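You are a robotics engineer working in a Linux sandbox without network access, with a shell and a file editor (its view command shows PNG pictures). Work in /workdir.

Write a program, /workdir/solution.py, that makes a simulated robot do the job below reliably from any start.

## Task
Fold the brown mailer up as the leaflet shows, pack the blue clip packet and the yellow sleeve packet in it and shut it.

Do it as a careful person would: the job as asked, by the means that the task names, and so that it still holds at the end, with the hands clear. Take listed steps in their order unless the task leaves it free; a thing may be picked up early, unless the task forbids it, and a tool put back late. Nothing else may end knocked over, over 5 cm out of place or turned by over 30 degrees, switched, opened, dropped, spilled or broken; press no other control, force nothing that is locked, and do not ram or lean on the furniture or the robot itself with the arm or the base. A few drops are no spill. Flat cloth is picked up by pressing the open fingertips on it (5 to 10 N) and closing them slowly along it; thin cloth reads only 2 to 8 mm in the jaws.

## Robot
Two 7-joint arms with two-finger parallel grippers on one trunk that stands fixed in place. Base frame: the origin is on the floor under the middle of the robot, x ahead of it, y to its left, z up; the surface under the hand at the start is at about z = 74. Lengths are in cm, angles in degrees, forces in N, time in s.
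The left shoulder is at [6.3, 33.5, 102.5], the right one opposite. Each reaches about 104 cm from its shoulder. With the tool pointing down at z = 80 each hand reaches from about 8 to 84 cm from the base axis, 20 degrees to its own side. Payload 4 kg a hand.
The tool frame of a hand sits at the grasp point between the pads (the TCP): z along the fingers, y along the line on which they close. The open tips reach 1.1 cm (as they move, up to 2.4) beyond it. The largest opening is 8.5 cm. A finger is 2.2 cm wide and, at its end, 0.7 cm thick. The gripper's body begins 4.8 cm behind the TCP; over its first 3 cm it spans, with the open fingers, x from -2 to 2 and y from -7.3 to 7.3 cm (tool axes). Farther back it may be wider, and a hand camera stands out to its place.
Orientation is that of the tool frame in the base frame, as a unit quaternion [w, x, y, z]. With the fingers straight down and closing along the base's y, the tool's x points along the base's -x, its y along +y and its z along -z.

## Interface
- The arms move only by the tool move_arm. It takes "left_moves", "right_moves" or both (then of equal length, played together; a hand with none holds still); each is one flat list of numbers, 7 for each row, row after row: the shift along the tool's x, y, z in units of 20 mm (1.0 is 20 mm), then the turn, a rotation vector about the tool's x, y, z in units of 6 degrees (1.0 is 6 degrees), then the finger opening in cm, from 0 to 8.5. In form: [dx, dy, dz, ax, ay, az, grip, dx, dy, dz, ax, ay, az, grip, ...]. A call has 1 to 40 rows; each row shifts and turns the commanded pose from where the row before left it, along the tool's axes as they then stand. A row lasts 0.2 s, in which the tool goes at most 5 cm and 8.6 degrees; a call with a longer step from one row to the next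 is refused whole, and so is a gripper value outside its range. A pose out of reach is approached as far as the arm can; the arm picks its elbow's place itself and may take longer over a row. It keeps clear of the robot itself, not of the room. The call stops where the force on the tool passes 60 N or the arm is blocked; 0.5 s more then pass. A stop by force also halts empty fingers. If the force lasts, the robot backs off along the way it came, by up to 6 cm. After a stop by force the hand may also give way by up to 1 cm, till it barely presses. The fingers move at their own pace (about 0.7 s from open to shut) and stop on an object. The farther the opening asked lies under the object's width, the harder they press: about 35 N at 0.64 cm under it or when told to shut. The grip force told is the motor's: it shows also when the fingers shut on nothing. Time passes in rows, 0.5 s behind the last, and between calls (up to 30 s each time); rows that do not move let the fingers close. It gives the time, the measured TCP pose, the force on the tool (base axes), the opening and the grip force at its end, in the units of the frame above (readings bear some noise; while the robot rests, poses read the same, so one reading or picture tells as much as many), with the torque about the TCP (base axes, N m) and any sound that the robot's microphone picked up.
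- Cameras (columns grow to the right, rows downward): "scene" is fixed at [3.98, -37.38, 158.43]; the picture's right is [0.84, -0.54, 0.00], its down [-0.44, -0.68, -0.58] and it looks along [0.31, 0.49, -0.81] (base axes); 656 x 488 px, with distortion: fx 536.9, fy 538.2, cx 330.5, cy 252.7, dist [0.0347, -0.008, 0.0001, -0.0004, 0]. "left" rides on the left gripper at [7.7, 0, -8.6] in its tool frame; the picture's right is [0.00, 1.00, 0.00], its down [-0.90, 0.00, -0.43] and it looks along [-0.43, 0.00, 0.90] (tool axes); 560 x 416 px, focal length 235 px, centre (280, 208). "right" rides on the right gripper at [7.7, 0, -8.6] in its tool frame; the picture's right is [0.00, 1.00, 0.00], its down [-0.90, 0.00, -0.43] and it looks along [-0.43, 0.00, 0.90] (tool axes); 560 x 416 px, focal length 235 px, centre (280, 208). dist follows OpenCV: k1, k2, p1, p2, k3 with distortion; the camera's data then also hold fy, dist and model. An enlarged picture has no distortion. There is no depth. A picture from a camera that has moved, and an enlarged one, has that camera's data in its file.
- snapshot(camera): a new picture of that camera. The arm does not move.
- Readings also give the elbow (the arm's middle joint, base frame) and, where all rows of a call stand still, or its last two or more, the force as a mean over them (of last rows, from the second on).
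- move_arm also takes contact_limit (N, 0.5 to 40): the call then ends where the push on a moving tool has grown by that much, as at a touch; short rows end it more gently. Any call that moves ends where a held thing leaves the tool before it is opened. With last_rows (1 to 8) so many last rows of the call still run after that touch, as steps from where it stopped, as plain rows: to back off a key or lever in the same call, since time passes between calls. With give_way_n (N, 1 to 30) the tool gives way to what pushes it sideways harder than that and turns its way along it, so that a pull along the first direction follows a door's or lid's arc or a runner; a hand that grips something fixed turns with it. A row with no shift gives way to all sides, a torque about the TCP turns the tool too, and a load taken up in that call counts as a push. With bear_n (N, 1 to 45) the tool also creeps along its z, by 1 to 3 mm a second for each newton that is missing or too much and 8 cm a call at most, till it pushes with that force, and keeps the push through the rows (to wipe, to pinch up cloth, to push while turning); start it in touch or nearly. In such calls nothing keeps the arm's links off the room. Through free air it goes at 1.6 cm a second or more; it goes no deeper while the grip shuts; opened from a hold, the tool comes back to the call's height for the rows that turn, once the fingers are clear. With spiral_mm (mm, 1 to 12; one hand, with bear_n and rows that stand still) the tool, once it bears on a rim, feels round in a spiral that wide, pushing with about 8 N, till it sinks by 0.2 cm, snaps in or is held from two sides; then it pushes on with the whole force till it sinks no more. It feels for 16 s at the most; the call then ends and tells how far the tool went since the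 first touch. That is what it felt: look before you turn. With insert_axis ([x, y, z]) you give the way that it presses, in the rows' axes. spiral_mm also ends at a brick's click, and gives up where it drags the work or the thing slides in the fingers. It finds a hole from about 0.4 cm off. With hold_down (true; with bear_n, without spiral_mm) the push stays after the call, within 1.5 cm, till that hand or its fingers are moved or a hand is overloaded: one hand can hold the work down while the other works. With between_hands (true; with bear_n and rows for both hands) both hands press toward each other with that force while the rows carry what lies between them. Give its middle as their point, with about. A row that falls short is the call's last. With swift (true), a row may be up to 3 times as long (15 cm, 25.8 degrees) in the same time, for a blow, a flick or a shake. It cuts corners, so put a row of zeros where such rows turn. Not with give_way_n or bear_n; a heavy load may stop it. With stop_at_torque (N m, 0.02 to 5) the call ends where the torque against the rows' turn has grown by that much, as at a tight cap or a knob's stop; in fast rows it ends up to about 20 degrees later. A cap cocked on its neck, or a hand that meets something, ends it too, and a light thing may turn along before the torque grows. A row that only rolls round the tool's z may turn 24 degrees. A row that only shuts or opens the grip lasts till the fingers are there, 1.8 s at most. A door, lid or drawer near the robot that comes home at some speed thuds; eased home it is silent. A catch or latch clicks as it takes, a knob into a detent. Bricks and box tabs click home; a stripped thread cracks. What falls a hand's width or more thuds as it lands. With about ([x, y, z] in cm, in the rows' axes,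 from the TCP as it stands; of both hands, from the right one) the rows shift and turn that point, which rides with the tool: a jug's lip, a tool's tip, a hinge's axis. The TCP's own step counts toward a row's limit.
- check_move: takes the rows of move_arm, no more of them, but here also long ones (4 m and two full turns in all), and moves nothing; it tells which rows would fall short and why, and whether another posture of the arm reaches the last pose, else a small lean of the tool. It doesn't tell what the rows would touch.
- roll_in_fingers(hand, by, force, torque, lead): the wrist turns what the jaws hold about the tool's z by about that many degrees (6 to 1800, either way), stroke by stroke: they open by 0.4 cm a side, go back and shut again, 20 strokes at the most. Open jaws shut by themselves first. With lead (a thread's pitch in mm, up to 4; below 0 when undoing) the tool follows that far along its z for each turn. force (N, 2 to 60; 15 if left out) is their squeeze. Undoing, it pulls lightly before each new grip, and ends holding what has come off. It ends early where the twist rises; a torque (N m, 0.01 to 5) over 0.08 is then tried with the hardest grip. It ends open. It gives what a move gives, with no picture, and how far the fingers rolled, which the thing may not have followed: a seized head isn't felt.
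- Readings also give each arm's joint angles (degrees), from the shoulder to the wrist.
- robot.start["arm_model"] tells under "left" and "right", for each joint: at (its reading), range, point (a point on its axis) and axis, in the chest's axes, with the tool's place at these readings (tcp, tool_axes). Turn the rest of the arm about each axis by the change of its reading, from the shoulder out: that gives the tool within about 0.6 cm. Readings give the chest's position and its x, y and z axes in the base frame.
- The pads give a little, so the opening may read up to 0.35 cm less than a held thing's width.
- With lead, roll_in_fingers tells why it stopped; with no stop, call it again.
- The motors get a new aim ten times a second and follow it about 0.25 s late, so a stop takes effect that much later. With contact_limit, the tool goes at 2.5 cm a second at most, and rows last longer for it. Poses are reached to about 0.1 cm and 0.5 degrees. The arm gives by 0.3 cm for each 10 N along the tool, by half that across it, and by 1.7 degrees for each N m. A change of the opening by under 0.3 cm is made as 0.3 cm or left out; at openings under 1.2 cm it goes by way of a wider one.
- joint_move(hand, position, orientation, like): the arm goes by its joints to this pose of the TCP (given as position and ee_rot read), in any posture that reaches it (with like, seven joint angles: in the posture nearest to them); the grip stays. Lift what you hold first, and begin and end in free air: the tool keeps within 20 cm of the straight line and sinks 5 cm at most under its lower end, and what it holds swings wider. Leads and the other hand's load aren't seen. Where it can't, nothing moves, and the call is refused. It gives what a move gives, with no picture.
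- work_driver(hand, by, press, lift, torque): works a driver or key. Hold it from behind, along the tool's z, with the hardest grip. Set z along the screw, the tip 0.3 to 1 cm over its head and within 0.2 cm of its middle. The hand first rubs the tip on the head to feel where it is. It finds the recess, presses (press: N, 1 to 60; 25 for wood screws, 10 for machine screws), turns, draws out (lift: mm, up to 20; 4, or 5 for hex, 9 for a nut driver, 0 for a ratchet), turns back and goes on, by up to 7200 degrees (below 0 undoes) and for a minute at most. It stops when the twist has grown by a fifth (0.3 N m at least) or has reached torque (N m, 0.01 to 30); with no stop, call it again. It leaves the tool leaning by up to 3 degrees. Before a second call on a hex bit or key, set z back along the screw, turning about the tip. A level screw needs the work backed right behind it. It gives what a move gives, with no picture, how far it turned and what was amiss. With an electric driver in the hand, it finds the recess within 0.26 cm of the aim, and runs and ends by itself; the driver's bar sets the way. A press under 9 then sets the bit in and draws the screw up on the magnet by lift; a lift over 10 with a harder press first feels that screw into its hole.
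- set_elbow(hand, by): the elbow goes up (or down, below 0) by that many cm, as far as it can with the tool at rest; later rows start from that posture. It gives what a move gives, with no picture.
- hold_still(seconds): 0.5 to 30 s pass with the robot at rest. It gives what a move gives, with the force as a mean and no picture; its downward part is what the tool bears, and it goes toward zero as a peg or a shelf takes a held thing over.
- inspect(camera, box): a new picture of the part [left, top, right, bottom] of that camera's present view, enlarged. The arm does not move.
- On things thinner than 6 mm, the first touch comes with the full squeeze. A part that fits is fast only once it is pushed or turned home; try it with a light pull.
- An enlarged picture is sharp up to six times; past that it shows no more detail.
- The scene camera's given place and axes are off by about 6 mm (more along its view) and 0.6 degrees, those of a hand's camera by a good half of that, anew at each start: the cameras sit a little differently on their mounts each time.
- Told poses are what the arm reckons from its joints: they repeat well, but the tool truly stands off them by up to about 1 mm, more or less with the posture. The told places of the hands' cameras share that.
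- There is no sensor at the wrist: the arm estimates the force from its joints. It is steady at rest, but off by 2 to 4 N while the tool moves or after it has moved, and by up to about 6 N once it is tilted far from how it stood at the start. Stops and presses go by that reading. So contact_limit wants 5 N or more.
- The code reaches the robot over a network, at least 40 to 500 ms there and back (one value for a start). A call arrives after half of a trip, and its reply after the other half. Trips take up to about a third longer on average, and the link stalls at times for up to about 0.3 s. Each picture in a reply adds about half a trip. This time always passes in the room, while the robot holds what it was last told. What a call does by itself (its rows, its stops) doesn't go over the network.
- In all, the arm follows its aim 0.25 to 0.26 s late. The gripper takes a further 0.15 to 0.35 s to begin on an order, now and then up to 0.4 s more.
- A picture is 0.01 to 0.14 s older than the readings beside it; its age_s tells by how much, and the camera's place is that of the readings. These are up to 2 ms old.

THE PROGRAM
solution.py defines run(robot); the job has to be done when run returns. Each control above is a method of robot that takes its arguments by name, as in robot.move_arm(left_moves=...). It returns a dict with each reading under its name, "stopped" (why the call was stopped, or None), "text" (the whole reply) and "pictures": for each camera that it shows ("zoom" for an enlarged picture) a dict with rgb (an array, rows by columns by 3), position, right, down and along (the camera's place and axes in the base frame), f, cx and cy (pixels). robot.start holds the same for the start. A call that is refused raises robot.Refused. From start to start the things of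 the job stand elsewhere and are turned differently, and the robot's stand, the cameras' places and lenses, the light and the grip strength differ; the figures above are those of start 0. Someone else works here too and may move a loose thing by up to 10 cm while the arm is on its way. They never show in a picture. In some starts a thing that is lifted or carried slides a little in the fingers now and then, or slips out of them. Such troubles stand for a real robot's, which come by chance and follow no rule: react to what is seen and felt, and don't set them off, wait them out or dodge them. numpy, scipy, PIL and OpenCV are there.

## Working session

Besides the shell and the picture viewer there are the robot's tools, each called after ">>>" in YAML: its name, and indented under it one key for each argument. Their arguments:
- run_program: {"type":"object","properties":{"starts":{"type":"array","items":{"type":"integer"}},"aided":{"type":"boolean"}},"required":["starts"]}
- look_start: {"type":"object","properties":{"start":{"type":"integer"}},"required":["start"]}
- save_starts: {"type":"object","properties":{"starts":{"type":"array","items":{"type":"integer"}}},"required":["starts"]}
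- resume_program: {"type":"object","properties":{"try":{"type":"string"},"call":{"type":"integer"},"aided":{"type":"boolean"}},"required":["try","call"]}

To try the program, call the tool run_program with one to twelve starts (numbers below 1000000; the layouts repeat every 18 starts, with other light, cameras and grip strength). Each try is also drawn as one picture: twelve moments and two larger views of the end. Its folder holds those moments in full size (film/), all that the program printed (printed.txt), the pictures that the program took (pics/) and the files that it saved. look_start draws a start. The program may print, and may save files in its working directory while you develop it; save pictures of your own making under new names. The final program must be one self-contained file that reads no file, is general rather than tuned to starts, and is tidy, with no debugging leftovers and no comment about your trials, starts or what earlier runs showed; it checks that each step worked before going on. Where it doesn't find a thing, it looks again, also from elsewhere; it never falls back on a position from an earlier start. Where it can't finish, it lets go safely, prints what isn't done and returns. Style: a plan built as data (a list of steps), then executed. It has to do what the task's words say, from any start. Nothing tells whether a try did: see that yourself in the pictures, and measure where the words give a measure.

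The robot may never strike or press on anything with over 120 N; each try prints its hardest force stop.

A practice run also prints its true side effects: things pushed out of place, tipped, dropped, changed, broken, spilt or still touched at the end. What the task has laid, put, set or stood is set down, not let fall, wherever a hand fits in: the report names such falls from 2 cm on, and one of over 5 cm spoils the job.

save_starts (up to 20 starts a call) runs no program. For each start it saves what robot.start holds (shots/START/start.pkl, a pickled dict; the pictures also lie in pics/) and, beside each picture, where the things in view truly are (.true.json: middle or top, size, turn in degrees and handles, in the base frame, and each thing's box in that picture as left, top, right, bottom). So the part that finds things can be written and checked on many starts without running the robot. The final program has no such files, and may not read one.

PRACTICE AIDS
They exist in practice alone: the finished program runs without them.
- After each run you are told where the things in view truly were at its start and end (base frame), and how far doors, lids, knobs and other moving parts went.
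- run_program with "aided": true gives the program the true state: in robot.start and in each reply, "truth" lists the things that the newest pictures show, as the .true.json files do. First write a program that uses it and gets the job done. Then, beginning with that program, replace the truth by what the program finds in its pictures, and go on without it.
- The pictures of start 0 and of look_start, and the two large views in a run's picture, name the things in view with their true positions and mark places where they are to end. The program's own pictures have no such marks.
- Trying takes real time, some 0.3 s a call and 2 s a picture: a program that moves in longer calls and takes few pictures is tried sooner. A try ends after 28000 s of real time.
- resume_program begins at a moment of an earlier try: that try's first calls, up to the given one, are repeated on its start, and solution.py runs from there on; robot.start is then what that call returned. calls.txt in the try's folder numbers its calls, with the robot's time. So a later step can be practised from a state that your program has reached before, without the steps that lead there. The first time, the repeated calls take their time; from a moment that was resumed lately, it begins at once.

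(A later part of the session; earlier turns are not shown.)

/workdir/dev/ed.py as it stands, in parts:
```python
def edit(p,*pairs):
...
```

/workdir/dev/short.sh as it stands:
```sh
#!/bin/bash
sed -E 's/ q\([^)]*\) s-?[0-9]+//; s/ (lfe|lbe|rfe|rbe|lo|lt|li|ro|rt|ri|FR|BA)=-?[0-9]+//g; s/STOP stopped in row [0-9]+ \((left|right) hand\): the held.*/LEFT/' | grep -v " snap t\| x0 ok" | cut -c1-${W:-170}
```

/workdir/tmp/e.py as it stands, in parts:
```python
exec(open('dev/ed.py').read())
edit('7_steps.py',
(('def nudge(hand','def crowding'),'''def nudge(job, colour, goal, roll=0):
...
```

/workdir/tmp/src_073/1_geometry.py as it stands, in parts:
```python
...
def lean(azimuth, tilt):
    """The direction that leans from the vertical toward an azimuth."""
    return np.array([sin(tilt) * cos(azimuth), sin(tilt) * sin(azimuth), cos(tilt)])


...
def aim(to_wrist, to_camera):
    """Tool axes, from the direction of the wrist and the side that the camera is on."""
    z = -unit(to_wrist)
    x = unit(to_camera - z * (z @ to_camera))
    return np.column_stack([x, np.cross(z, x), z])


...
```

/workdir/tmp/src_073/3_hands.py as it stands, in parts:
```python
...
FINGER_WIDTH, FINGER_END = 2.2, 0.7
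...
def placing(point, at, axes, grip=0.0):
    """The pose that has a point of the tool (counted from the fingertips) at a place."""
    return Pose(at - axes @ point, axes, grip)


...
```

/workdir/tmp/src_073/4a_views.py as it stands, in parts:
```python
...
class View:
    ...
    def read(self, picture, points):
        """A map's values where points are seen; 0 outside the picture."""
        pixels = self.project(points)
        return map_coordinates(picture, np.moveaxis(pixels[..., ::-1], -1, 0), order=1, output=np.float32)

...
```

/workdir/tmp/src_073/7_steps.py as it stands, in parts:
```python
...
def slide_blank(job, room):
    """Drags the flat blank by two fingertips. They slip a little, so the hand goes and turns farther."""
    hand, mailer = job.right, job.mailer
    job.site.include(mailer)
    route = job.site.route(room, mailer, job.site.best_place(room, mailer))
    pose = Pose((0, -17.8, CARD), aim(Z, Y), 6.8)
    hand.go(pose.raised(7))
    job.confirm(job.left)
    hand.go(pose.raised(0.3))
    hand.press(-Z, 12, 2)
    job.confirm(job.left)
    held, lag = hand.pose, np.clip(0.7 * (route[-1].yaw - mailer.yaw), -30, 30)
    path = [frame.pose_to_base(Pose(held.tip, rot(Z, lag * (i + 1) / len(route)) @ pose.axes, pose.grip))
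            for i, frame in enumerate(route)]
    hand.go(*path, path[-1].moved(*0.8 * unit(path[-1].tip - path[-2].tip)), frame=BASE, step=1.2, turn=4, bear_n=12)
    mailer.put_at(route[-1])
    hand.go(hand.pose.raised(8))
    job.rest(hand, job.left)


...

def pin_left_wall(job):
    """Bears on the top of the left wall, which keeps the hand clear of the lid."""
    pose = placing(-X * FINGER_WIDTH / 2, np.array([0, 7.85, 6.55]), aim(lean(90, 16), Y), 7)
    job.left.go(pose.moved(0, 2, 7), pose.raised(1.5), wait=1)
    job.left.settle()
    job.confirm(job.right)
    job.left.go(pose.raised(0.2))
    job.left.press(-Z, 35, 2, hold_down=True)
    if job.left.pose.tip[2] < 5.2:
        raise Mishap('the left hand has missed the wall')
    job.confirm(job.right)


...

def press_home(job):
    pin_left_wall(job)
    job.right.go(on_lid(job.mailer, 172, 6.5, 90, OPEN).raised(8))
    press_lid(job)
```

```bash
cd /workdir; for r in 064 065 066 067 069 070 071; do echo "=== $r"; cat runs/${r}*/log.txt | dev/short.sh | cut -c1-150 | awk '/try 1 open the lid again/{p=1} p{print} /= \+ open the lid again/{p=0}' | head -22; done
```

```text
=== 064
# try 1 open the lid again at (42.2,20.4,6.1) LI=46 FL=51 lw=99 rw=100
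336 move t712 l15 (-0.11,9.14,7.59) F(1,-0,-1) w6.9/0 M(0.1,-0.0)y-0 LI=46 FL=53 lw=99 rw=100
~ @337 check True 0.1s d(0.0,0.1,-0.1) q1.00 err(-0.08,0.10,-0.15) 
338 move t714 l1 (0.07,9.17,6.29) F(0,-1,0) w6.9/0 M(0.0,-0.1)y-0 LI=46 FL=53 lw=99 rw=100
339 move t716 l3 (0.13,9.09,5.91) F(-2,1,31) w7.1/12 M(0.0,-0.1)y-0 LI=46 FL=53 lw=99 rw=100
~ @340 check True 0.1s d(-0.0,-0.0,-0.0) q0.99 err(-0.10,0.09,-0.17) 
341 move t720 Hl(9.15,5.88)35 r15 (-3.73,-10.28,13.26) F(3,-5,-2) w0.0/31 M(0.0,-0.1)y-0 LI=46 FL=53 lw=99 rw=100
342 move t729 Hl(8.97,5.85)36 r40 (14.71,-5.07,8.13) F(1,-6,-1) w0.0/29 M(1.0,-0.2)y4t1 LI=-86 FL=53 lw=99 rw=152
343 move t734 Hl(9.13,5.85)36 r20 (7.29,-13.91,20.30) F(4,-5,-3) w0.0/31 M(1.0,-0.2)y4t1 LI=-47 FL=53 lw=99 rw=100
344 move t737 Hl(9.12,5.85)36 r13 (2.33,-17.36,26.74) F(2,-3,-1) w8.5/0 M(1.0,-0.2)y4t1 LI=-47 FL=53 lw=99
345 move t738 l2 (0.08,9.10,6.46) F(-1,-1,0) w6.8/0 M(1.0,-0.2)y4 LI=-47 FL=53 lw=99 LEFT
346 move t739 l1 (0.18,9.09,8.10) F(1,-0,0) w7.1/0 M(1.0,-0.2)y4 LI=-47 FL=53 lw=99 rw=100
347 move t741 l4 (0.11,9.11,19.19) F(2,0,1) w7.1/0 M(1.0,-0.2)y4 LI=-47 FL=53 lw=99 rw=100
348 move t744 l13 (-2.35,16.37,25.58) F(1,-2,1) w8.5/0 M(1.0,-0.2)y4 FL=53 lw=99 rw=100
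~ @350 track True 4.6s d(1.0,-0.2,3.5) q0.98 err(-0.08,0.03,-0.27) 
= + open the lid again @335 x1 ok t744 (43.2,20.4,9.5) LI=-48 FL=53 lw=100 rw=100
=== 065
=== 066
# try 1 open the lid again at (42.3,20.4,6.0) LI=21 FL=62 lw=99 rw=100
396 move t813 l15 (-0.04,9.10,7.67) F(1,0,-0) w7.0/0 M(0.1,-0.0)y0 LI=22 FL=63 lw=99 rw=100
~ @397 check True 0.1s d(0.0,0.1,-0.1) q0.99 err(-0.07,0.08,-0.28) 
398 move t814 l1 (0.03,9.16,6.29) F(2,0,1) w7.0/0 M(0.0,-0.1)y0 LI=22 FL=63 lw=99 rw=100
399 move t816 l3 (0.07,9.20,5.90) F(-2,-0,27) w7.3/12 M(0.0,-0.1)y0 LI=22 FL=63 lw=99 rw=100
~ @400 check True 0.1s d(-0.0,0.0,-0.2) q1.00 err(-0.08,0.08,-0.50) 
401 move t820 Hl(9.12,5.89)36 r15 (-0.98,-10.27,16.53) F(3,-6,-2) w0.0/30 M(0.0,-0.1)y0 LI=22 FL=63 lw=99 rw=100
402 move t826 Hl(9.52,5.85)36 r27 (15.12,-5.77,9.92) F(8,-14,0) w0.0/31 M(0.7,-0.1)y3t5 LI=-85 FL=116 lw=99 rw=104
403 move t830 Hl(9.15,5.91)35 r14 (8.36,-13.90,20.03) F(1,-6,-2) w0.0/31 M(0.7,-0.1)y3 LI=-36 FL=68 lw=99 rw=100
404 move t833 Hl(9.15,5.91)35 r13 (2.38,-17.34,26.79) F(2,-3,-2) w8.5/0 M(0.6,-0.1)y3 LI=-36 FL=68 lw=99 rw=100
405 move t834 l2 (0.07,9.15,6.66) F(1,1,0) w6.8/0 M(0.6,-0.1)y3 LI=-37 FL=68 lw=99 rw=100 LEFT
406 move t836 l1 (0.02,9.17,8.04) F(-1,-1,0) w7.1/0 M(0.6,-0.1)y3 LI=-37 FL=68 lw=99 rw=100
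407 move t837 l4 (-0.01,9.19,19.03) F(1,-0,1) w7.1/0 M(0.6,-0.1)y3 LI=-37 FL=68 lw=99 rw=100
408 move t841 l13 (-2.10,16.44,25.59) F(0,-2,-0) w8.5/0 M(0.6,-0.1)y3 LI=-37 FL=68 lw=99 rw=100
~ @410 track True 4.3s d(0.5,0.0,3.0) q1.00 err(-0.06,0.04,-0.20) 
= + open the lid again @395 x1 ok t841 (42.9,20.6,8.6) LI=-36 FL=68 lw=101 rw=101
=== 067
# try 1 open the lid again at (42.4,20.2,5.5) LI=21 FL=63 lw=98 rw=99
404 move t845 l15 (-0.04,9.18,7.63) F(0,-1,-0) w7.0/0 M(0.2,0.0)y0 LI=22 FL=62 lw=99 rw=100
~ @405 check True 0.1s d(0.0,0.1,-0.3) q0.99 err(-0.08,0.08,-0.36) 
406 move t847 l1 (-0.00,9.18,6.31) F(1,-1,1) w7.0/0 M(0.1,-0.0)y1 LI=22 FL=62 lw=99 rw=100
407 move t849 l3 (0.06,9.14,5.89) F(-2,1,30) w7.4/12 M(0.1,-0.1)y1 LI=22 FL=62 lw=99 rw=100
~ @408 check True 0.1s d(0.0,0.0,-0.1) q1.00 err(-0.07,0.10,-0.46) 
409 move t853 Hl(9.17,5.84)34 r15 (-0.89,-10.21,16.58) F(4,-4,-2) w0.0/29 M(0.1,-0.1)y1 LI=22 FL=62 lw=99 rw=100
410 move t859 Hl(9.42,5.79)36 r27 (14.63,-5.89,10.93) F(8,-14,2) w0.0/28 M(0.8,-0.1)y5t4 LI=-75 FL=116 lw=99 rw=104
411 move t862 Hl(9.16,5.80)35 r14 (7.88,-13.94,20.21) F(4,-5,-3) w0.0/28 M(0.8,-0.1)y5 LI=-30 FL=68 lw=99 rw=100
412 move t866 Hl(9.15,5.79)35 r13 (2.22,-17.31,26.84) F(2,-4,-1) w8.5/0 M(0.8,-0.1)y5 LI=-30 FL=68 lw=99 rw=100
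413 move t867 l2 (-0.02,9.10,6.40) F(1,-1,2) w6.8/0 M(0.8,-0.1)y5 LI=-30 FL=68 lw=99 rw=100 LEFT
414 move t868 l1 (-0.01,9.14,8.07) F(-0,1,-0) w7.1/0 M(0.8,-0.1)y5 LI=-30 FL=68 lw=99 rw=100
415 move t869 l4 (0.01,9.13,19.04) F(-0,1,-0) w7.1/0 M(0.8,-0.1)y5 LI=-30 FL=68 lw=99 rw=100
416 move t873 l13 (-2.05,16.42,25.47) F(0,-1,1) w8.5/0 M(0.8,-0.1)y5 LI=-30 FL=68 lw=99 rw=100
~ @418 track True 3.5s d(0.7,-0.1,4.3) q1.00 err(-0.07,0.01,-0.22) 
= + open the lid again @403 x1 ok t873 (43.1,20.3,9.4) LI=-30 FL=68 lw=101 rw=101
=== 069
=== 070
# try 1 open the lid again at (42.6,20.3,5.6) LI=52 FL=50 lw=99 rw=101
435 move t890 l15 (-0.10,8.92,7.67) F(1,-1,2) w7.0/0 M(0.1,0.0)y0 LI=52 FL=51 lw=99 rw=100
~ @436 check True 0.1s d(0.0,0.1,0.0) q1.00 err(-0.13,0.08,-0.03) 
437 move t892 l1 (0.01,8.99,6.44) F(1,-0,0) w7.0/0 M(0.1,-0.1)y0 LI=52 FL=51 lw=99 rw=100
438 move t894 l3 (0.06,8.96,5.95) F(-2,-0,30) w7.1/12 M(0.1,-0.1)y0 LI=52 FL=51 lw=99 rw=100
~ @439 check True 0.1s d(-0.0,0.0,-0.1) q0.99 err(-0.14,0.09,-0.09) 
440 move t898 Hl(8.95,5.94)34 r15 (-4.20,-10.32,12.28) F(3,-5,-3) w0.0/31 M(0.1,-0.1)y-1 LI=52 FL=51 lw=99 rw=100
441 move t902 Hl(9.01,4.39)22 r40 (5.19,-4.99,15.79) F(2,-3,-3) w0.0/31 M(4.0,-1.4)y25t10 LI=28 FL=63 lw=99 rw=70 LEFT
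442 move t908 Hl(8.95,3.33)2 r23 (13.72,-5.00,10.60) F(3,-4,-2) w0.0/31 M(9.6,-1.4)y49 LI=28 FL=52 lw=99 rw=76
443 move t913 Hl(8.94,3.33)2 r20 (5.37,-13.81,20.49) F(3,-5,-3) w0.0/31 M(7.2,-1.5)y37 LI=28 FL=47 lw=99 rw=81
444 move t916 Hl(8.95,3.33)0 r13 (2.32,-17.26,26.80) F(2,-3,-1) w8.5/0 M(7.2,-1.5)y37 LI=28 FL=47 lw=99 rw=81
445 move t917 l2 (-0.02,8.94,5.57) F(0,-0,0) w7.0/0 M(7.2,-1.5)y37 LI=28 FL=47 lw=99 rw=81
! Could not open the lid again this time: the left hand stopped: it fell short
446 move t918 Hl(8.94,5.55)0 r2 (2.33,-17.26,26.81) F(2,-3,-1) w8.5/0 M(7.2,-1.5)y37 LI=28 FL=47 lw=99 rw=81
447 move t920 l3 (-0.02,9.08,6.06) F(0,-0,0) w8.5/0 M(7.2,-1.5)y37 LI=28 FL=47 lw=99 rw=81
448 move t922 l9 (-0.02,11.86,22.02) F(0,-0,0) w8.5/0 M(7.2,-1.5)y37 LI=28 FL=47 lw=99 rw=81
449 move t926 l13 (-2.25,16.29,25.53) F(1,-1,1) w8.5/0 M(7.2,-1.5)y37 LI=28 FL=47 lw=99 rw=81
450 join t929 l0 (-2.18,16.34,25.51) F(1,0,-0) w8.5/0
~ @452 track True 9.4s d(7.2,-1.5,37.3) q1.00 err(-0.05,0.03,-0.20) 
# try 2 open the lid again at (49.9,19.6,42.8) LI=27 FL=47 lw=99 rw=84
453 move t943 l19 (0.03,8.91,7.74) F(0,-1,0) w7.1/0 M(0.0,0.0)y0 LI=28 FL=47 lw=99 rw=81
~ @454 check True 0.1s d(0.1,0.0,0.0) q0.99 err(0.03,0.05,-0.11) 
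=== 071
# try 1 open the lid again at (42.3,20.4,6.3) LI=44 FL=52 lw=99 rw=100
336 move t710 l15 (-0.10,8.85,7.75) F(1,1,-0) w6.9/0 M(0.1,0.0)y-0 LI=44 FL=53 lw=99 rw=100
~ @337 check True 0.1s d(0.0,0.1,-0.0) q1.00 err(-0.11,0.10,-0.12) 
338 move t711 l1 (0.01,8.98,6.35) F(1,-0,-1) w6.9/0 M(0.1,-0.1)y-0 LI=44 FL=53 lw=99 rw=100
339 move t713 l3 (0.06,8.92,5.95) F(-4,-1,30) w7.1/13 M(0.1,-0.1)y-0 LI=44 FL=53 lw=99 rw=100
~ @340 check True 0.1s d(0.0,0.0,-0.1) q1.00 err(-0.11,0.10,-0.18) 
341 move t718 Hl(8.89,5.94)36 r16 (-4.08,-13.70,14.66) F(2,-8,-5) w6.5/0 M(0.1,-0.1)y-0 LI=44 FL=53 lw=99 rw=100
342 move t727 Hl(9.07,3.76)8 r40 (4.28,-4.64,20.44) F(2,-7,-5) w6.5/0 M(3.8,-1.5)y29t16 LI=35 FL=40 lw=99 rw=100 LEFT
343 move t738 Hl(8.96,3.27)0 r32 (19.67,-5.14,8.99) F(3,-6,-2) w6.5/0 M(9.6,-0.4)y55 LI=38 FL=43 lw=99 rw=100
344 move t743 Hl(8.96,3.27)0 r18 (10.65,-14.75,19.97) F(4,-7,-3) w6.5/0 M(4.8,-1.8)y24 LI=37 FL=44 lw=99 rw=100
345 move t746 Hl(8.96,3.27)-0 r11 (2.30,-17.24,26.82) F(3,-3,-1) w8.5/0 M(4.8,-1.8)y24 LI=37 FL=44 lw=99 rw=100
346 move t747 l2 (0.07,8.95,5.46) F(-0,1,0) w7.0/0 M(4.8,-1.8)y24 LI=37 FL=44 lw=99 rw=100
! Could not open the lid again this time: the left hand stopped: it fell short
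347 move t748 Hl(8.96,5.44)0 r2 (2.29,-17.26,26.81) F(3,-3,-1) w8.5/0 M(4.8,-1.8)y24 LI=37 FL=44 lw=99 rw=100
348 move t750 l3 (0.05,9.10,5.94) F(-0,1,0) w8.5/0 M(4.8,-1.8)y24 LI=37 FL=44 lw=99 rw=100
349 move t752 l9 (-0.01,11.82,22.08) F(1,-1,-1) w8.5/0 M(4.8,-1.8)y24 LI=37 FL=44 lw=99 rw=100
350 move t756 l13 (-2.21,16.36,25.54) F(2,-1,1) w8.5/0 M(4.8,-1.8)y24 LI=37 FL=44 lw=99 rw=100
351 join t758 l0 (-2.13,16.33,25.52) F(1,-1,-1) w8.5/0
~ @353 track True 8.4s d(4.7,-1.8,23.7) q1.00 err(-0.06,0.03,0.01) 
# try 2 open the lid again at (47.1,19.2,30.0) LI=36 FL=43 lw=98 rw=99
354 move t772 l17 (-0.02,8.99,7.79) F(0,-0,0) w7.0/0 M(0.1,-0.0)y0 LI=37 FL=44 lw=99 rw=100
~ @355 check True 0.1s d(0.0,0.0,0.2) q1.00 err(-0.02,0.08,0.21) 
```

```bash
cd /workdir; cat runs/069*/log.txt | dev/short.sh | cut -c1-170 | grep -n -B14 -A6 "LEFT" | grep -v "^--" | awk 'NR<140' | grep -E "try|Hl|l[0-9]+ \(|check" | tail -60
```

```text
22-# try 2 pack the blue packet at (42.1,20.4,6.2) LI=-40 FL=53 lw=101 rw=100
27-303 move t641 l15 (-0.11,9.09,7.67) F(1,-0,1) w7.0/0 M(0.2,0.0)y-0 LI=-40 FL=53 lw=99 rw=100 b(0.2,-4.2,1.1)y15t0 y(-8.5,-34.4,2.2)y65t0
28-~ @304 check True 0.1s d(0.0,0.1,-0.2) q0.99 err(-0.11,0.14,-0.31) 
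29-305 move t642 l1 (0.09,9.17,6.45) F(0,-0,0) w7.0/0 M(0.1,-0.1)y0 LI=-40 FL=53 lw=99 rw=100 b(0.2,-4.3,1.1)y15t0 y(-8.4,-34.5,2.2)y65t0
30-306 move t644 l3 (0.12,9.11,5.88) F(-4,0,32) w7.1/12 M(0.1,-0.1)y0 LI=-40 FL=53 lw=99 rw=100 b(0.2,-4.3,1.1)y15t0 y(-8.4,-34.5,2.2)y65t0
31-~ @307 check True 0.1s d(-0.0,0.0,0.0) q0.99 err(-0.11,0.14,-0.29) 
32-308 move t648 Hl(9.37,5.38)28 r5 (-0.98,0.06,16.34) F(1,-2,-0) w2.0/0 M(0.1,-0.1)y-0 LI=-40 FL=53 lw=99 rw=100 b(0.2,-4.3,1.1)y15t0 y(-8.4,-34.5,2.2)y65t0
33:309 move t649 Hl(9.16,3.25)-0 r3 (-0.04,-3.24,10.01) F(1,-1,2) w1.2/0 M(0.1,-0.8)y-0 LI=-40 lw=99 rw=100 b(0.1,-5.0,1.1)y15t0 y(-8.4,-34.5,2.2)y65t0 LEFT
34-310 move t650 Hl(9.13,3.17)-0 r1 (0.27,-4.36,8.09) F(-1,-1,3) w1.2/0 M(0.1,-0.9)y-0 LI=-40 lw=99 rw=100 b(0.1,-5.0,1.1)y15t0 y(-8.4,-34.5,2.2)y65t0
35-311 move t653 Hl(9.13,3.17)-0 r3 (0.32,-4.47,2.39) F(-0,-2,0) w1.2/0 M(0.1,-0.9)y-0 LI=-40 lw=99 rw=100 b(0.1,-5.0,1.1)y15t0 y(-8.4,-34.5,2.2)y65t0
36-312 move t656 Hl(9.13,3.18)-0 r8 (0.28,-4.20,2.09) F(-1,-1,8) w1.2/0 M(0.1,-0.9)y-0 LI=-40 lw=99 rw=100 b(0.1,-5.0,1.1)y15t0 y(-8.4,-34.5,2.2)y65t0
37-313 move t658 Hl(9.13,3.20)-1 r8 (0.34,0.19,1.86) F(1,-1,8) w1.3/1 M(0.1,-0.9)y-0 LI=-40 lw=99 rw=100 b(0.1,-1.0,1.1)y10t0 y(-8.4,-34.5,2.2)y65t0
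38-314 move t659 Hl(9.11,3.67)12 r2 (0.04,-0.30,6.38) F(2,-1,-11) w1.2/0 M(0.1,-0.9)y-0 LI=-40 lw=99 rw=100 b(0.0,-1.1,1.1)y10t0 y(-8.4,-34.5,2.2)y65t0
39-315 move t662 Hl(9.11,3.19)-1 r8 (2.26,-17.27,26.38) F(3,-3,0) w8.5/0 M(0.1,-0.9)y-0 LI=-40 FL=53 lw=99 rw=100 b(0.0,-1.1,1.1)y10t0 y(-8.4,-34.5,2.2)y65t0
97-364 move t746 l15 (0.03,9.02,7.71) F(1,1,1) w7.0/0 M(0.1,-0.1)y0 LI=-40 FL=53 lw=99 rw=100 b(0.1,2.9,1.1)y0t0 y(0.1,-2.2,2.0)y5t23
98-~ @365 check True 0.1s d(-0.0,0.1,-0.2) q0.99 err(-0.10,0.10,-0.43) 
99-366 move t748 l1 (-0.04,9.14,6.44) F(1,1,2) w7.0/0 M(0.1,-0.1)y0 LI=-40 FL=53 lw=99 rw=100 b(0.2,2.8,1.1)y0t0 y(0.2,-2.2,2.0)y5t23
100-367 move t749 l3 (0.05,9.13,5.89) F(-3,0,29) w7.1/11 M(0.1,-0.1)y0 LI=-40 FL=53 lw=99 rw=100 b(0.2,2.8,1.1)y0t0 y(0.2,-2.2,2.0)y4t23
101-~ @368 check True 0.1s d(-0.0,0.0,0.0) q0.99 err(-0.11,0.11,-0.40) 
102-369 move t752 Hl(9.11,5.87)35 r5 (-1.14,0.09,16.40) F(-1,-2,1) w2.0/0 M(0.1,-0.1)y0 LI=-40 FL=53 lw=99 rw=100 b(0.2,2.8,1.1)y0t0 y(0.2,-2.2,2.0)y4t23
103-370 move t754 Hl(9.12,5.90)36 r3 (0.38,-2.21,8.05) F(-1,-0,1) w1.2/0 M(0.1,-0.1)y0 LI=-40 lw=99 rw=100 b(0.2,2.8,1.1)y0t0 y(0.2,-2.2,2.0)y4t23
104-371 move t757 Hl(9.12,5.90)36 r3 (0.39,-1.90,3.57) F(-0,0,2) w1.2/0 M(0.1,-0.1)y0 LI=-40 lw=99 b(0.2,2.8,1.1)y0t0 y(0.2,-2.1,1.9)y2t21 STOP stopped in row 3 (right hand):
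105-372 move t759 Hl(9.12,5.90)36 r8 (0.35,-1.68,2.12) F(-2,-1,7) w1.2/0 M(0.1,-0.1)y0 LI=-40 lw=99 b(0.2,2.8,1.1)y0t0 y(0.3,-2.2,1.1)y0t0
106-373 move t761 Hl(9.12,5.90)36 r4 (0.16,-3.67,2.15) F(-1,0,7) w1.2/0 M(0.1,-0.1)y0 lw=99 rw=100 b(0.2,2.8,1.1)y0t0 y(0.1,-3.8,1.1)y-1t0
107-374 move t763 Hl(9.12,5.90)36 r2 (0.21,-3.83,7.59) F(1,-1,1) w1.2/0 M(0.1,-0.1)y0 LI=-40 lw=99 rw=100 b(0.2,2.8,1.1)y0t0 y(0.1,-3.8,1.1)y-1t0
108-375 move t765 Hl(9.10,5.90)36 r7 (2.32,-17.39,26.20) F(1,-3,-1) w8.5/0 M(0.1,-0.1)y0 LI=-40 FL=53 lw=99 rw=100 b(0.2,2.8,1.1)y0t0 y(0.1,-3.8,1.1)y-1t0
109:376 move t766 l2 (-0.09,9.11,6.55) F(-0,-0,-0) w6.8/0 M(0.1,-0.1)y0 LI=-40 FL=53 lw=99 rw=100 b(0.2,2.8,1.1)y0t0 y(0.1,-3.8,1.1)y-1t0 LEFT
110-377 move t767 l1 (0.08,9.16,8.10) F(1,-0,-0) w7.1/0 M(0.1,-0.1)y0 LI=-40 FL=53 lw=99 rw=100 b(0.2,2.8,1.1)y0t0 y(0.1,-3.8,1.1)y-1t0
111-378 move t768 l4 (0.03,9.14,19.13) F(0,-0,-1) w7.1/0 M(0.1,-0.1)y0 LI=-40 FL=53 lw=99 rw=100 b(0.2,2.8,1.1)y0t0 y(0.1,-3.8,1.1)y-1t0
112-379 move t772 l13 (-2.18,16.30,25.56) F(-0,-1,-1) w8.5/0 M(0.1,-0.1)y0 LI=-40 FL=53 lw=99 rw=100 b(0.2,2.8,1.1)y0t0 y(0.1,-3.8,1.1)y-1t0
```

```bash
cd /workdir; for d in runs/063*; do echo "== $d"; cat $d/log.txt | dev/short.sh | awk '/try . shut the lid/{p=1} p{print} /= 15 shut/{p=0}' | grep -E "Hl" | sed -E 's/^[0-9]+ move t[0-9]+ //' | cut -c1-110 | sed -n '1p;3,9p'; done 2>/dev/null | head -100
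```

```text
== runs/063_start54
== runs/063_start56
== runs/063_start62
== runs/063_start64
== runs/063_start67
== runs/063_start71
== runs/063_start72
== runs/063_start75
== runs/063_start79
== runs/063_start83
```

```bash
cd /workdir; cat runs/070*/log.txt | dev/short.sh | awk '/try 1 shut the lid/{p=1} p{print} /open the lid again/{p=0}' | cut -c1-150 | head -30; cat tmp/x_bad.py
```

```text
# try 1 shut the lid at (42.5,20.3,5.4) LI=-40 FL=53 lw=101 rw=100
409 move t828 l15 (-0.09,8.94,7.77) F(1,1,1) w7.1/0 M(0.1,-0.0)y1 LI=-40 FL=53 lw=99 rw=100
~ @410 check True 0.1s d(0.0,0.1,-0.2) q1.00 err(-0.08,0.08,-0.42) 
411 move t830 l1 (-0.04,8.94,6.51) F(2,-0,0) w7.1/0 M(0.1,-0.1)y1 LI=-40 FL=53 lw=99 rw=100
412 move t832 l3 (0.03,8.90,5.97) F(-4,-0,29) w7.2/14 M(0.1,-0.1)y1 LI=-40 FL=53 lw=99 rw=100
~ @413 check True 0.1s d(-0.1,0.0,0.1) q0.99 err(-0.14,0.07,-0.21) 
414 move t836 Hl(8.93,5.96)35 r18 (15.43,-0.54,17.85) F(2,-2,0) w4.6/0 M(0.2,-0.1)y-0 LI=-40 FL=53 lw=99 rw=100
415 move t842 Hl(8.97,5.92)35 r21 (-1.87,-0.49,12.93) F(-2,-2,5) w3.9/0 M(0.2,-0.1)y-0 LI=37 FL=84 lw=99 rw=100
416 move t844 Hl(8.98,5.92)34 r3 (-2.17,-0.42,11.49) F(-3,-2,6) w4.0/2 M(0.2,-0.1)y-0 LI=47 FL=90 lw=99 rw=100
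417 move t846 Hl(8.98,5.91)34 r2 (-1.51,-0.42,11.08) F(-4,-3,6) w3.8/2 M(0.2,-0.1)y1 LI=50 FL=107 lw=99 rw=100
418 move t848 Hl(8.97,5.89)33 r2 (-1.97,-0.44,9.75) F(-4,-3,4) w3.9/6 M(0.3,-0.1)y1 LI=59 FL=116 lw=99 rw=100
419 move t850 Hl(8.97,5.87)34 r2 (-2.53,-0.47,8.67) F(-8,-1,4) w4.1/3 M(0.3,-0.1)y1 LI=63 FL=97 lw=99 rw=100
420 move t851 Hl(8.97,5.86)34 r2 (-2.62,-0.47,7.82) F(-6,-2,6) w4.6/3 M(0.3,-0.1)y1 LI=69 FL=92 lw=99 rw=100
421 move t853 Hl(8.98,5.86)34 r1 (-3.05,-0.57,7.56) F(-2,-3,2) w6.1/1 M(0.3,-0.1)y1 LI=66 FL=81 lw=99 rw=100
422 move t854 Hl(8.98,5.85)34 r3 (-4.64,-0.61,7.75) F(2,-0,2) w8.1/2 M(0.3,-0.1)y1 LI=69 FL=61 lw=99 rw=100
423 move t856 Hl(8.98,5.85)34 r2 (-5.58,-0.51,7.27) F(-2,-2,2) w8.5/1 M(0.3,-0.1)y1 LI=79 FL=60 lw=99 rw=100
424 move t857 Hl(8.98,5.85)34 r2 (-5.31,-0.48,6.64) F(1,-2,6) w8.6/3 M(0.3,-0.1)y1 LI=85 FL=53 lw=99 rw=100
425 hold t868
426 move t869 Hl(8.98,5.85)34 r2 (-5.61,-0.58,7.19) F(-0,-2,1) w8.5/0 M(0.3,-0.1)y1 LI=83 FL=51 lw=99 rw=100
427 move t871 Hl(8.98,5.84)35 r6 (-5.48,-14.47,18.08) F(0,-1,-0) w8.5/0 M(0.3,-0.1)y1 LI=52 FL=51 lw=99 rw=100
428 move t875 Hl(8.99,5.85)34 r13 (2.42,-17.32,26.80) F(3,-2,-2) w8.5/0 M(0.3,-0.1)y1 LI=52 FL=51 lw=99 rw=100
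429 move t876 l2 (0.06,9.02,6.83) F(1,-0,1) w7.9/0 M(0.3,-0.1)y1 LI=52 FL=51 lw=99 rw=100 LEFT
430 move t877 l1 (0.17,8.82,8.18) F(1,1,0) w7.1/0 M(0.3,-0.1)y1 LI=52 FL=51 lw=99 rw=100
431 move t879 l4 (0.08,8.92,19.18) F(1,1,1) w7.1/0 M(0.3,-0.1)y1 LI=52 FL=51 lw=99 rw=100
432 move t882 l13 (-2.19,16.38,25.60) F(2,-1,0) w8.5/0 M(0.3,-0.1)y1 LI=52 FL=51 lw=99 rw=100
~ @434 track True 3.4s d(0.2,-0.1,0.2) q1.00 err(-0.14,-0.00,-0.07) 
# try 1 open the lid again at (42.6,20.3,5.6) LI=52 FL=50 lw=99 rw=101

_J2=Job
def Job(robot):
    job=_J2(robot); job.look({}); hand,mailer=job.right,job.mailer
    global _shut0
    return job
_shut0=shut; _count=[0]
def shut(job):
    _count[0]+=1
    if _count[0]>1: return _shut0(job)
    # a first try that goes wrong: the lid is pushed down with its flap outside
    hand,mailer=job.right,job.mailer; pin_left_wall(job); hinge=mailer.lid_hinge-0.5*Y
    def on_flap(lid, flap):
        normal = slope(lid + flap - 90)
        return hinge + 9.96 * slope(lid) + 3.25 * slope(lid + flap) + normal * CARD / 2, normal
    def pushing(lid, flap, aside): return touching(*on_flap(lid, flap), over_lid(100, aside), 4.6, finger=-1)
    lid,flap=mailer.lid_slope,mailer.angles['flap']
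    behind = pushing(lid, flap, 20).moved(*1.5 * on_flap(lid, flap)[1])
    hand.go(Pose((5, -12, 26), behind.axes, behind.grip), behind.raised(5), behind, wait=1); hand.settle()
    hand.go(*[pushing(*s) for s in ((60, 62, 20), (80, 70, 18), (100, 72, 15), (118, 74, 10), (135, 70, 5),(150,55,3),(160,45,3))],step=1,turn=5)
    hand.go(on_lid(mailer, 163, 6.2, 97, 8), step=1, turn=5)
    hand.go(on_lid(mailer, 174, 6.2, 97, 8), step=1, turn=5,wait=10)
    hand.go(hand.pose.raised(12),hand.pose.moved(0,-14,14),step=1.5); job.rest(hand); unpin(job,job.left)
```

```bash
cd /workdir; ls runs/063_start54; for d in runs/063*; do echo "== $d"; cat $d/printed.txt $d/log.txt 2>/dev/null | dev/short.sh | awk '/try 1 shut the lid/{p=1} p{print} /= 15 shut/{p=0}' | grep -E "Hl" | sed -E 's/^[0-9]+ move t[0-9]+ //' | cut -c1-110 | sed -n '2,9p'; done 2>/dev/null | head -100; cat dev/short.sh
```

```text
calls.txt
film
film.png
log.txt
pics
printed.txt
shot_001.png
shot_007.png
shot_008.png
shot_009.png
shot_010.png
shot_011.png
shot_013.png
shot_015.png
shot_016.png
shot_018.png
shot_021.png
shot_028.png
shot_029.png
shot_031.png
shot_034.png
shot_041.png
shot_042.png
shot_044.png
shot_048.png
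shot_052.png
shot_054.png
shot_056.png
shot_058.png
shot_059.png
shot_060.png
shot_061.png
shot_063.png
shot_066.png
shot_090.png
shot_091.png
shot_093.png
shot_096.png
shot_107.png
shot_108.png
shot_110.png
shot_112.png
shot_118.png
shot_119.png
shot_121.png
shot_124.png
shot_138.png
shot_139.png
shot_141.png
shot_144.png
shot_158.png
shot_159.png
shot_161.png
shot_164.png
shot_177.png
shot_178.png
shot_180.png
shot_183.png
shot_214.png
shot_215.png
shot_217.png
shot_220.png
shot_251.png
shot_252.png
shot_254.png
shot_257.png
shot_265.png
shot_266.png
shot_268.png
shot_271.png
shot_283.png
shot_284.png
shot_286.png
shot_289.png
shot_300.png
shot_301.png
shot_303.png
shot_308.png
shot_310.png
shot_311.png
shot_318.png
shot_319.png
shot_321.png
shot_326.png
shot_328.png
shot_329.png
shot_336.png
shot_337.png
shot_339.png
shot_342.png
shot_363.png
shot_364.png
shots.pkl
solution.py
state_00.pkl
state_01.pkl
state_02.pkl
state_03.pkl
state_04.pkl
state_05.pkl
state_06.pkl
state_07.pkl
state_08.pkl
state_09.pkl
state_10.pkl
state_11.pkl
state_12.pkl
state_13.pkl
state_14.pkl
state_15.pkl
state_16.pkl
== runs/063_start54
== runs/063_start56
== runs/063_start62
== runs/063_start64
== runs/063_start67
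== runs/063_start71
== runs/063_start72
== runs/063_start75
== runs/063_start79
== runs/063_start83
#!/bin/bash
sed -E 's/ q\([^)]*\) s-?[0-9]+//; s/ (lfe|lbe|rfe|rbe|lo|lt|li|ro|rt|ri|FR|BA)=-?[0-9]+//g; s/STOP stopped in row [0-9]+ \((left|right) hand\): the held.*/LEFT/' | grep -v " snap t\| x0 ok" | cut -c1-${W:-170}
```

```bash
cd /workdir; grep -n "shut the lid" runs/063_start54/log.txt | head; tail -40 runs/063_start54/log.txt | dev/short.sh | cut -c1-150
```

```text
461:## 15 shut the lid @337
466:# try 1 shut the lid at (36.8,27.2,11.2) FR=92 BA=91 LI=-44 FL=56 lfe=101 lbe=81 lw=99 lo=92 lt=94 li=85 rfe=80 rbe=80 rw=103 ro=94 rt=91 ri=84
497:= 15 shut the lid @337 x1 ok t800 (36.8,27.1,11.6) FR=91 BA=92 LI=88 FL=87 lfe=101 lbe=83 lw=125 lo=91 lt=99 li=89 rfe=80 rbe=79 rw=120 ro=93 rt=92 ri=84
~ tray yellow u[-3.97  4.12] v[-5.94  0.48]
= 14 pack the yellow packet @319 x1 ok t737 (36.8,27.2,11.2) LI=-44 FL=56 lw=99 rw=103
## 15 shut the lid @337
# try 1 shut the lid at (36.8,27.2,11.2) LI=-44 FL=56 lw=99 rw=103
338 move t744 l15 (-0.05,9.50,7.55) F(0,0,0) w7.1/0 M(-0.1,-0.2)y-0 LI=-41 FL=53 lw=99 rw=99
! @339 check True 0.1s d(-0.1,-0.2,0.3) q0.94 err(-0.08,0.05,0.04)
340 move t745 l1 (0.04,9.58,6.25) F(2,-1,0) w7.1/0 M(0.0,-0.0)y-1 LI=-41 FL=53 lw=99
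341 move t747 l3 (0.01,9.63,5.65) F(-2,0,24) w7.5/12 M(0.1,-0.0)y-1 LI=-41 FL=53 lw=99
! @342 check True 0.1s d(-0.0,0.0,0.2) q0.94 err(-0.13,0.05,0.16)
343 move t753 r18 (15.80,-0.51,17.62) F(-1,0,2) w4.6/0 M(0.2,-0.0)y-1t1 LI=-41 FL=53 lw=99 rw=99
344 move t758 r22 (-1.50,-0.54,12.87) F(-2,1,4) w4.6/0 M(0.2,-0.0)y-1 LI=44 FL=70 lw=99 rw=99
345 move t761 r3 (-1.86,-0.58,11.22) F(-3,-0,4) w4.1/2 M(0.2,-0.0)y-1 LI=50 FL=89 lw=99 rw=99
346 move t762 r2 (-1.28,-0.54,10.80) F(-8,-2,6) w3.6/2 M(0.2,-0.0)y-1 LI=51 FL=110 lw=99 rw=99
347 move t763 r2 (-1.76,-0.50,9.63) F(-4,0,4) w3.6/2 M(0.2,-0.0)y0 LI=59 FL=111 lw=99 rw=99
348 move t764 r2 (-2.06,-0.46,8.55) F(-4,1,3) w4.1/2 M(0.3,-0.1)y0 LI=66 FL=107 lw=99 rw=99
349 move t766 r2 (-2.17,-0.49,7.64) F(-4,2,3) w4.6/1 M(0.3,-0.1)y0 LI=71 FL=102 lw=99 rw=99
350 move t768 r1 (-2.83,-0.56,7.43) F(-1,-1,1) w6.0/0 M(0.2,-0.3)y0 LI=70 FL=103 lw=99 rw=99 LEFT
351 move t769 r1 (-2.93,-0.45,7.46) F(-1,-0,0) w6.0/0 M(0.2,-0.3)y0 LI=70 FL=103 lw=99 rw=99
352 move t770 r3 (-4.57,-0.47,7.77) F(1,-0,2) w8.1/1 M(0.2,-0.3)y0 LI=70 FL=103 lw=99 rw=99
353 move t772 r2 (-5.41,-0.50,7.21) F(2,2,3) w8.5/1 M(0.0,-0.3)y0 LI=80 FL=98 lw=99 rw=99
354 move t773 r2 (-5.57,-0.47,6.29) F(-1,0,6) w8.6/1 M(0.0,-0.3)y0 LI=91 FL=88 lw=99 rw=99
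355 hold t784
356 move t786 r2 (-5.55,-0.53,7.07) F(-2,1,0) w8.5/0 M(0.0,-0.3)y0 LI=92 FL=88 lw=99 rw=99
357 move t788 r6 (-5.50,-14.47,18.18) F(-1,2,-0) w8.5/0 M(0.0,-0.3)y0 LI=92 FL=88 lw=99
358 move t792 r13 (2.25,-17.30,26.95) F(-0,0,0) w8.5/0 M(0.0,-0.3)y0 LI=92 FL=88 lw=99 rw=99
359 move t793 l2 (0.11,9.57,5.36) F(1,-1,-0) w7.1/0 M(0.0,-0.3)y0 LI=92 FL=88 lw=99 rw=99
360 move t795 l4 (0.05,9.59,16.36) F(-1,1,-1) w7.1/0 M(0.0,-0.3)y0 LI=92 FL=88 lw=99 rw=99
361 move t798 l13 (-2.25,16.31,25.55) F(1,1,-1) w8.5/0 M(0.0,-0.3)y0 lw=99 rw=99
362 join t800 l0 (-2.19,16.33,25.54) F(1,0,-2) w8.5/0
! @364 track True 4.4s d(0.1,0.0,-0.1) q0.98 err(0.06,0.38,-0.14) LI=-4 lw=26 rw=21
= 15 shut the lid @337 x1 ok t800 (36.8,27.1,11.6) LI=88 FL=87 lw=125 rw=120
! The mailer is folded, packed and shut.
```

```bash
cd /workdir; cat > tmp/e1.py <<'EOF'
exec(open('dev/ed.py').read())
edit('7_steps.py',
('''def pin_left_wall(job):
    """Bears on the top of the left wall, which keeps the hand clear of the lid."""
    pose = placing(-X * FINGER_WIDTH / 2, np.array([0, 7.85, 6.55]), aim(lean(90, 16), Y), 7)
''','''def pin_left_wall(job, wing_passes=False):
    """Bears on the top of the left wall: farther out if the wing has to pass the fingers."""
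    pose = placing(-X * FINGER_WIDTH / 2, np.array([0, 8.1 if wing_passes else 7.85, 6.5]), aim(lean(90, 16), Y), 7)
'''),
('''    hand, mailer = job.right, job.mailer
    pin_left_wall(job)

    def before_flap''','''    hand, mailer = job.right, job.mailer
    pin_left_wall(job, wing_passes=True)

    def before_flap'''),
('''    pin_left_wall(job)
    hinge = mailer.lid_hinge - 0.5 * Y
''','''    pin_left_wall(job, wing_passes=True)
    hinge = mailer.lid_hinge - 0.5 * Y
'''),
('''def press_home(job):
    pin_left_wall(job)''','''def press_home(job):
    pin_left_wall(job, wing_passes=True)'''))
EOF
python3 tmp/e1.py; sed -i 's/pin_left_wall(job); hinge/pin_left_wall(job,True); hinge/' tmp/x_bad.py; ./build.py from=63/64:13 exp=tmp/x_bad.py tries=2
```

```text
resume 063_start64 call 280
```

>>> resume_program:
  try: "063_start64"
  call: 280
  aided: true

```text
start 64: the program ran to its end; ended at 803 s after 96 calls; force stops 0; side effects: none; picture: runs/074_start64/film.png
truly, at the start (base frame, cm): brown mailer middle [39.0, 18.7, 74.1], turned -91.0 degrees; blue clip packet middle [45.9, -17.6, 76.2], turned -109.0 degrees; brown mailer inside top [39.4, 18.6, 74.3], turned -91.0 degrees; yellow sleeve packet middle [37.4, -14.7, 76.2], turned -109.0 degrees; brown mailer left lid wing middle [55.2, 28.3, 74.1], turned to 0.0 degrees (shut 90.0, open 0.0); brown mailer left back ear middle [47.1, 29.3, 74.1], turned to 0.0 degrees (shut 90.0, open 0.0); spares work board middle [40.7, -15.8, 74.7], turned -109.0 degrees; brown mailer left wall top middle [39.2, 33.7, 74.1], turned to -0.0 degrees (shut 90.0, open 0.0); brown mailer left inner wall middle [39.3, 36.9, 74.1], turned to -0.0 degrees (shut 90.0, open 0.0); brown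 mailer left outer wall middle [39.2, 30.5, 74.1], turned to -0.0 degrees (shut 90.0, open 0.0); brown mailer lid middle [55.1, 18.4, 74.1], turned to -0.0 degrees (shut 90.0, open 0.0); brown mailer back wall middle [47.2, 18.5, 74.1], turned to -0.0 degrees (shut 90.0, open 0.0); brown mailer tuck flap middle [62.6, 18.3, 74.1], turned to -0.0 degrees (shut 90.0, open 0.0); brown mailer right inner wall middle [38.8, 0.4, 74.1], turned to -0.0 degrees (shut 90.0, open 0.0); brown mailer left front ear middle [31.2, 29.5, 74.1], turned to -0.0 degrees (shut 90.0, open 0.0); brown mailer right wall top middle [38.8, 3.6, 74.1], turned to -0.0 degrees (shut 90.0, open 0.0)
truly, at the end (base frame, cm): brown mailer left wall top middle [41.6, 28.8, 80.0], turned to 94.0 degrees (shut 90.0, open 0.0); brown mailer right wall top middle [43.4, 11.9, 80.0], turned to 91.7 degrees (shut 90.0, open 0.0); brown mailer left outer wall middle [41.6, 29.2, 77.1], turned to 89.6 degrees (shut 90.0, open 0.0); brown mailer left lid wing middle [41.9, 27.7, 77.7], turned to 99.1 degrees (shut 90.0, open 0.0); brown mailer left inner wall middle [41.7, 28.5, 77.1], turned to 85.3 degrees (shut 90.0, open 0.0); brown mailer right outer wall middle [43.5, 11.6, 77.1], turned to 89.5 degrees (shut 90.0, open 0.0); brown mailer right lid wing middle [43.4, 13.1, 77.7], turned to 99.8 degrees (shut 90.0, open 0.0); brown mailer right inner wall middle [43.4, 12.3, 77.2], turned to 87.6 degrees (shut 90.0, open 0.0); brown mailer lid middle [42.6, 20.4, 79.8], turned to 91.5 degrees (shut 90.0, open 0.0); brown mailer front wall middle [37.4, 19.8, 77.1], turned to 89.3 degrees (shut 90.0, open 0.0); brown mailer tuck flap middle [37.7, 19.9, 77.0], turned to 88.0 degrees (shut 90.0,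 open 0.0); brown mailer back wall middle [47.6, 20.9, 77.1], turned to 91.0 degrees (shut 90.0, open 0.0); spares work board middle [40.7, -15.8, 74.7], turned -109.0 degrees; mailer leaflet middle [75.7, 7.6, 87.3], turned -96.0 degrees
truly, parts that move: brown mailer left lid wing turns from 90 (shut) to 0 (open) degrees: 0 at the start, 0 to 99.2 on the way, 99.1 at the end; brown mailer left back ear turns from 90 (shut) to 0 (open) degrees: 0 at the start, 0 to 0 on the way, 0 at the end; brown mailer left wall top turns from 90 (shut) to 0 (open) degrees: -0 at the start, -0 to 94.2 on the way, 94 at the end; brown mailer left inner wall turns from 90 (shut) to 0 (open) degrees: -0 at the start, -0 to 85.4 on the way, 85.3 at the end; brown mailer left outer wall turns from 90 (shut) to 0 (open) degrees: -0 at the start, -0 to 90.4 on the way, 89.6 at the end; brown mailer lid turns from 90 (shut) to 0 (open) degrees: -0 at the start, -72.2 to 91.5 on the way, 91.5 at the end; brown mailer back wall turns from 90 (shut) to 0 (open) degrees: -0 at the start, -0 to 91.3 on the way, 91 at the end; brown mailer tuck flap turns from 90 (shut) to 0 (open) degrees: -0 at the start, -0 to 114.7 on the way, 88 at the end
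The mailer is folded, packed and shut.
```

```bash
cd /workdir; cat runs/074*/log.txt | dev/short.sh | awk '/try 1 open the lid/{p=1} p{print}' | cut -c1-150 | head -60
```

```text
# try 1 open the lid again at (42.2,20.4,6.3) LI=47 FL=51 lw=99 rw=100
336 move t712 l15 (-0.03,9.11,7.69) F(1,0,0) w7.1/0 M(0.1,0.0)y-0 LI=46 FL=53 lw=99 rw=100
~ @337 check True 0.1s d(0.0,0.1,-0.0) q1.00 err(-0.11,0.08,-0.06) 
338 move t713 l1 (0.03,9.26,6.47) F(1,-1,0) w7.1/0 M(0.1,-0.1)y-0 LI=46 FL=53 lw=99 rw=100
339 move t715 l3 (0.02,9.22,5.89) F(-3,0,22) w6.5/0 M(0.1,-0.1)y-0 LI=46 FL=53 lw=99 rw=100
~ @340 check True 0.1s d(-0.0,0.0,-0.1) q1.00 err(-0.15,0.11,-0.10) 
341 move t720 Hl(9.19,5.79)37 r18 (-9.84,0.04,9.60) F(1,-1,0) w0.0/30 M(0.2,-0.1)y-0 LI=46 FL=53 lw=99 rw=100
342 move t728 Hl(9.21,5.76)34 r37 (16.52,-0.04,10.73) F(0,-2,1) w0.0/29 M(0.2,-0.1)y-0 LI=-72 FL=30 lw=99 rw=100
343 move t735 Hl(9.21,5.76)33 r28 (3.16,-11.87,25.13) F(1,-2,1) w0.0/30 M(0.2,-0.1)y-0 LI=-35 FL=41 lw=99 rw=100
344 move t738 Hl(9.21,5.75)33 r12 (2.34,-17.28,26.81) F(2,-4,-1) w8.5/0 M(0.2,-0.1)y-0 LI=-35 FL=41 lw=99 rw=100
345 move t739 l2 (0.03,9.25,6.84) F(-0,0,-0) w7.9/0 M(0.2,-0.1)y-0 LI=-35 FL=41 lw=99 rw=100 LEFT
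346 move t740 l1 (0.06,9.21,8.24) F(2,1,1) w7.0/0 M(0.2,-0.1)y-0 LI=-35 FL=41 lw=99 rw=100
347 move t742 l4 (0.02,9.23,19.31) F(2,-0,0) w7.0/0 M(0.2,-0.1)y-0 LI=-35 FL=41 lw=99 rw=100
348 move t745 l13 (-2.15,16.40,25.52) F(2,-0,-0) w8.4/0 M(0.2,-0.1)y-0 LI=-35 FL=41 lw=99 rw=100
~ @350 track True 3.1s d(0.1,-0.1,-0.2) q0.98 err(-0.10,0.04,-0.38) 
= + open the lid again @335 x1 ok t745 (42.3,20.4,6.0) LI=-35 FL=40 lw=101 rw=99
~ tray blue u[-4.32  3.84] v[0.37 5.9 ]
~ tray yellow u[-3.91  4.05] v[-5.88 -0.25]
# try 2 shut the lid at (42.3,20.4,6.0) LI=-35 FL=40 lw=101 rw=99
351 move t752 l15 (0.00,9.07,7.61) F(1,-0,-0) w7.0/0 M(0.1,0.0)y0 LI=-35 FL=41 lw=99 rw=100
~ @352 check True 0.1s d(0.0,0.1,-0.2) q1.00 err(-0.08,0.11,-0.53) 
353 move t754 l1 (-0.00,9.20,6.47) F(1,-1,0) w7.0/0 M(0.1,-0.1)y0 LI=-35 FL=41 lw=99 rw=100
354 move t756 l3 (0.04,9.15,5.87) F(-2,0,29) w7.1/12 M(0.1,-0.1)y0 LI=-35 FL=41 lw=99 rw=100
~ @355 check True 0.1s d(0.0,0.0,0.0) q1.00 err(-0.06,0.11,-0.47) 
356 move t762 Hl(9.19,5.87)34 r18 (15.46,-0.43,17.98) F(1,-2,-0) w4.6/0 M(0.1,-0.1)y0 LI=-35 FL=41 lw=99 rw=100
357 move t766 Hl(9.13,5.86)34 r21 (-1.54,-0.52,12.90) F(-1,-2,2) w4.6/1 M(0.1,-0.1)y0 LI=43 FL=70 lw=99 rw=100
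358 move t768 Hl(9.13,5.86)34 r4 (-1.91,-0.47,11.35) F(-2,-2,4) w4.1/2 M(0.1,-0.1)y0 LI=49 FL=88 lw=99 rw=100
359 move t769 Hl(9.13,5.86)34 r2 (-1.12,-0.44,10.70) F(-4,-2,5) w3.6/2 M(0.1,-0.1)y0 LI=52 FL=114 lw=99 rw=100
360 move t770 Hl(9.13,5.86)34 r2 (-1.65,-0.45,9.53) F(-5,-3,4) w3.6/2 M(0.2,-0.1)y0 LI=60 FL=115 lw=99 rw=100
361 move t772 Hl(9.14,5.86)34 r2 (-1.93,-0.47,8.56) F(-6,-2,4) w4.0/2 M(0.2,-0.1)y0 LI=67 FL=112 lw=99 rw=100
362 move t773 Hl(9.14,5.86)34 r2 (-2.15,-0.46,7.44) F(-5,-2,2) w4.6/1 M(0.2,-0.1)y0 LI=75 FL=104 lw=99 rw=100
363 move t774 Hl(9.13,5.86)34 r1 (-2.75,-0.56,7.34) F(-1,-3,1) w6.0/0 M(0.2,-0.1)y0 LI=74 FL=100 lw=99 rw=100
364 move t776 Hl(9.13,5.86)34 r3 (-4.40,-0.51,7.47) F(0,-1,-1) w8.0/0 M(0.2,-0.1)y0 LI=74 FL=100 lw=99 rw=100
365 move t777 Hl(9.13,5.85)34 r2 (-5.22,-0.52,7.16) F(1,0,2) w8.5/1 M(0.2,-0.1)y0 LI=80 FL=98 lw=99 rw=100
366 move t778 Hl(9.14,5.84)34 r2 (-5.28,-0.53,6.19) F(1,-0,4) w8.6/1 M(0.2,-0.1)y0 LI=92 FL=88 lw=99 rw=100
367 hold t789
368 move t790 Hl(9.13,5.85)34 r2 (-5.32,-0.52,6.98) F(1,-0,-0) w8.5/0 M(0.2,-0.1)y0 LI=92 FL=88 lw=99 rw=100
369 move t792 Hl(9.13,5.85)34 r6 (-5.49,-14.53,18.01) F(1,0,0) w8.5/0 M(0.2,-0.1)y0 LI=92 FL=88 lw=99 rw=100
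370 move t795 Hl(9.13,5.85)34 r13 (2.42,-17.30,26.77) F(2,-4,-2) w8.5/0 M(0.2,-0.1)y0 LI=92 FL=88 lw=99 rw=100
371 move t796 l2 (-0.08,9.16,6.61) F(0,1,0) w6.8/0 M(0.2,-0.1)y0 LI=92 FL=88 lw=99 rw=100 LEFT
372 move t797 l1 (-0.02,9.13,8.08) F(1,0,-1) w7.1/0 M(0.2,-0.1)y0 LI=92 FL=88 lw=99 rw=100
373 move t799 l4 (0.02,9.16,19.07) F(1,0,1) w7.1/0 M(0.2,-0.1)y0 LI=92 FL=88 lw=99 rw=100
374 move t803 l13 (-2.12,16.38,25.57) F(0,-1,0) w8.5/0 M(0.2,-0.1)y0 LI=92 FL=88 lw=99 rw=100
! @376 track True 4.1s d(0.1,-0.1,0.1) q0.99 err(-0.09,0.07,-0.28) FL=-8 lw=-4
= 15 shut the lid @318 x2 ok t803 (42.4,20.4,5.9) LI=95 FL=80 lw=96 rw=103
## 16 press the lid home @376
! The mailer is folded, packed and shut.
```

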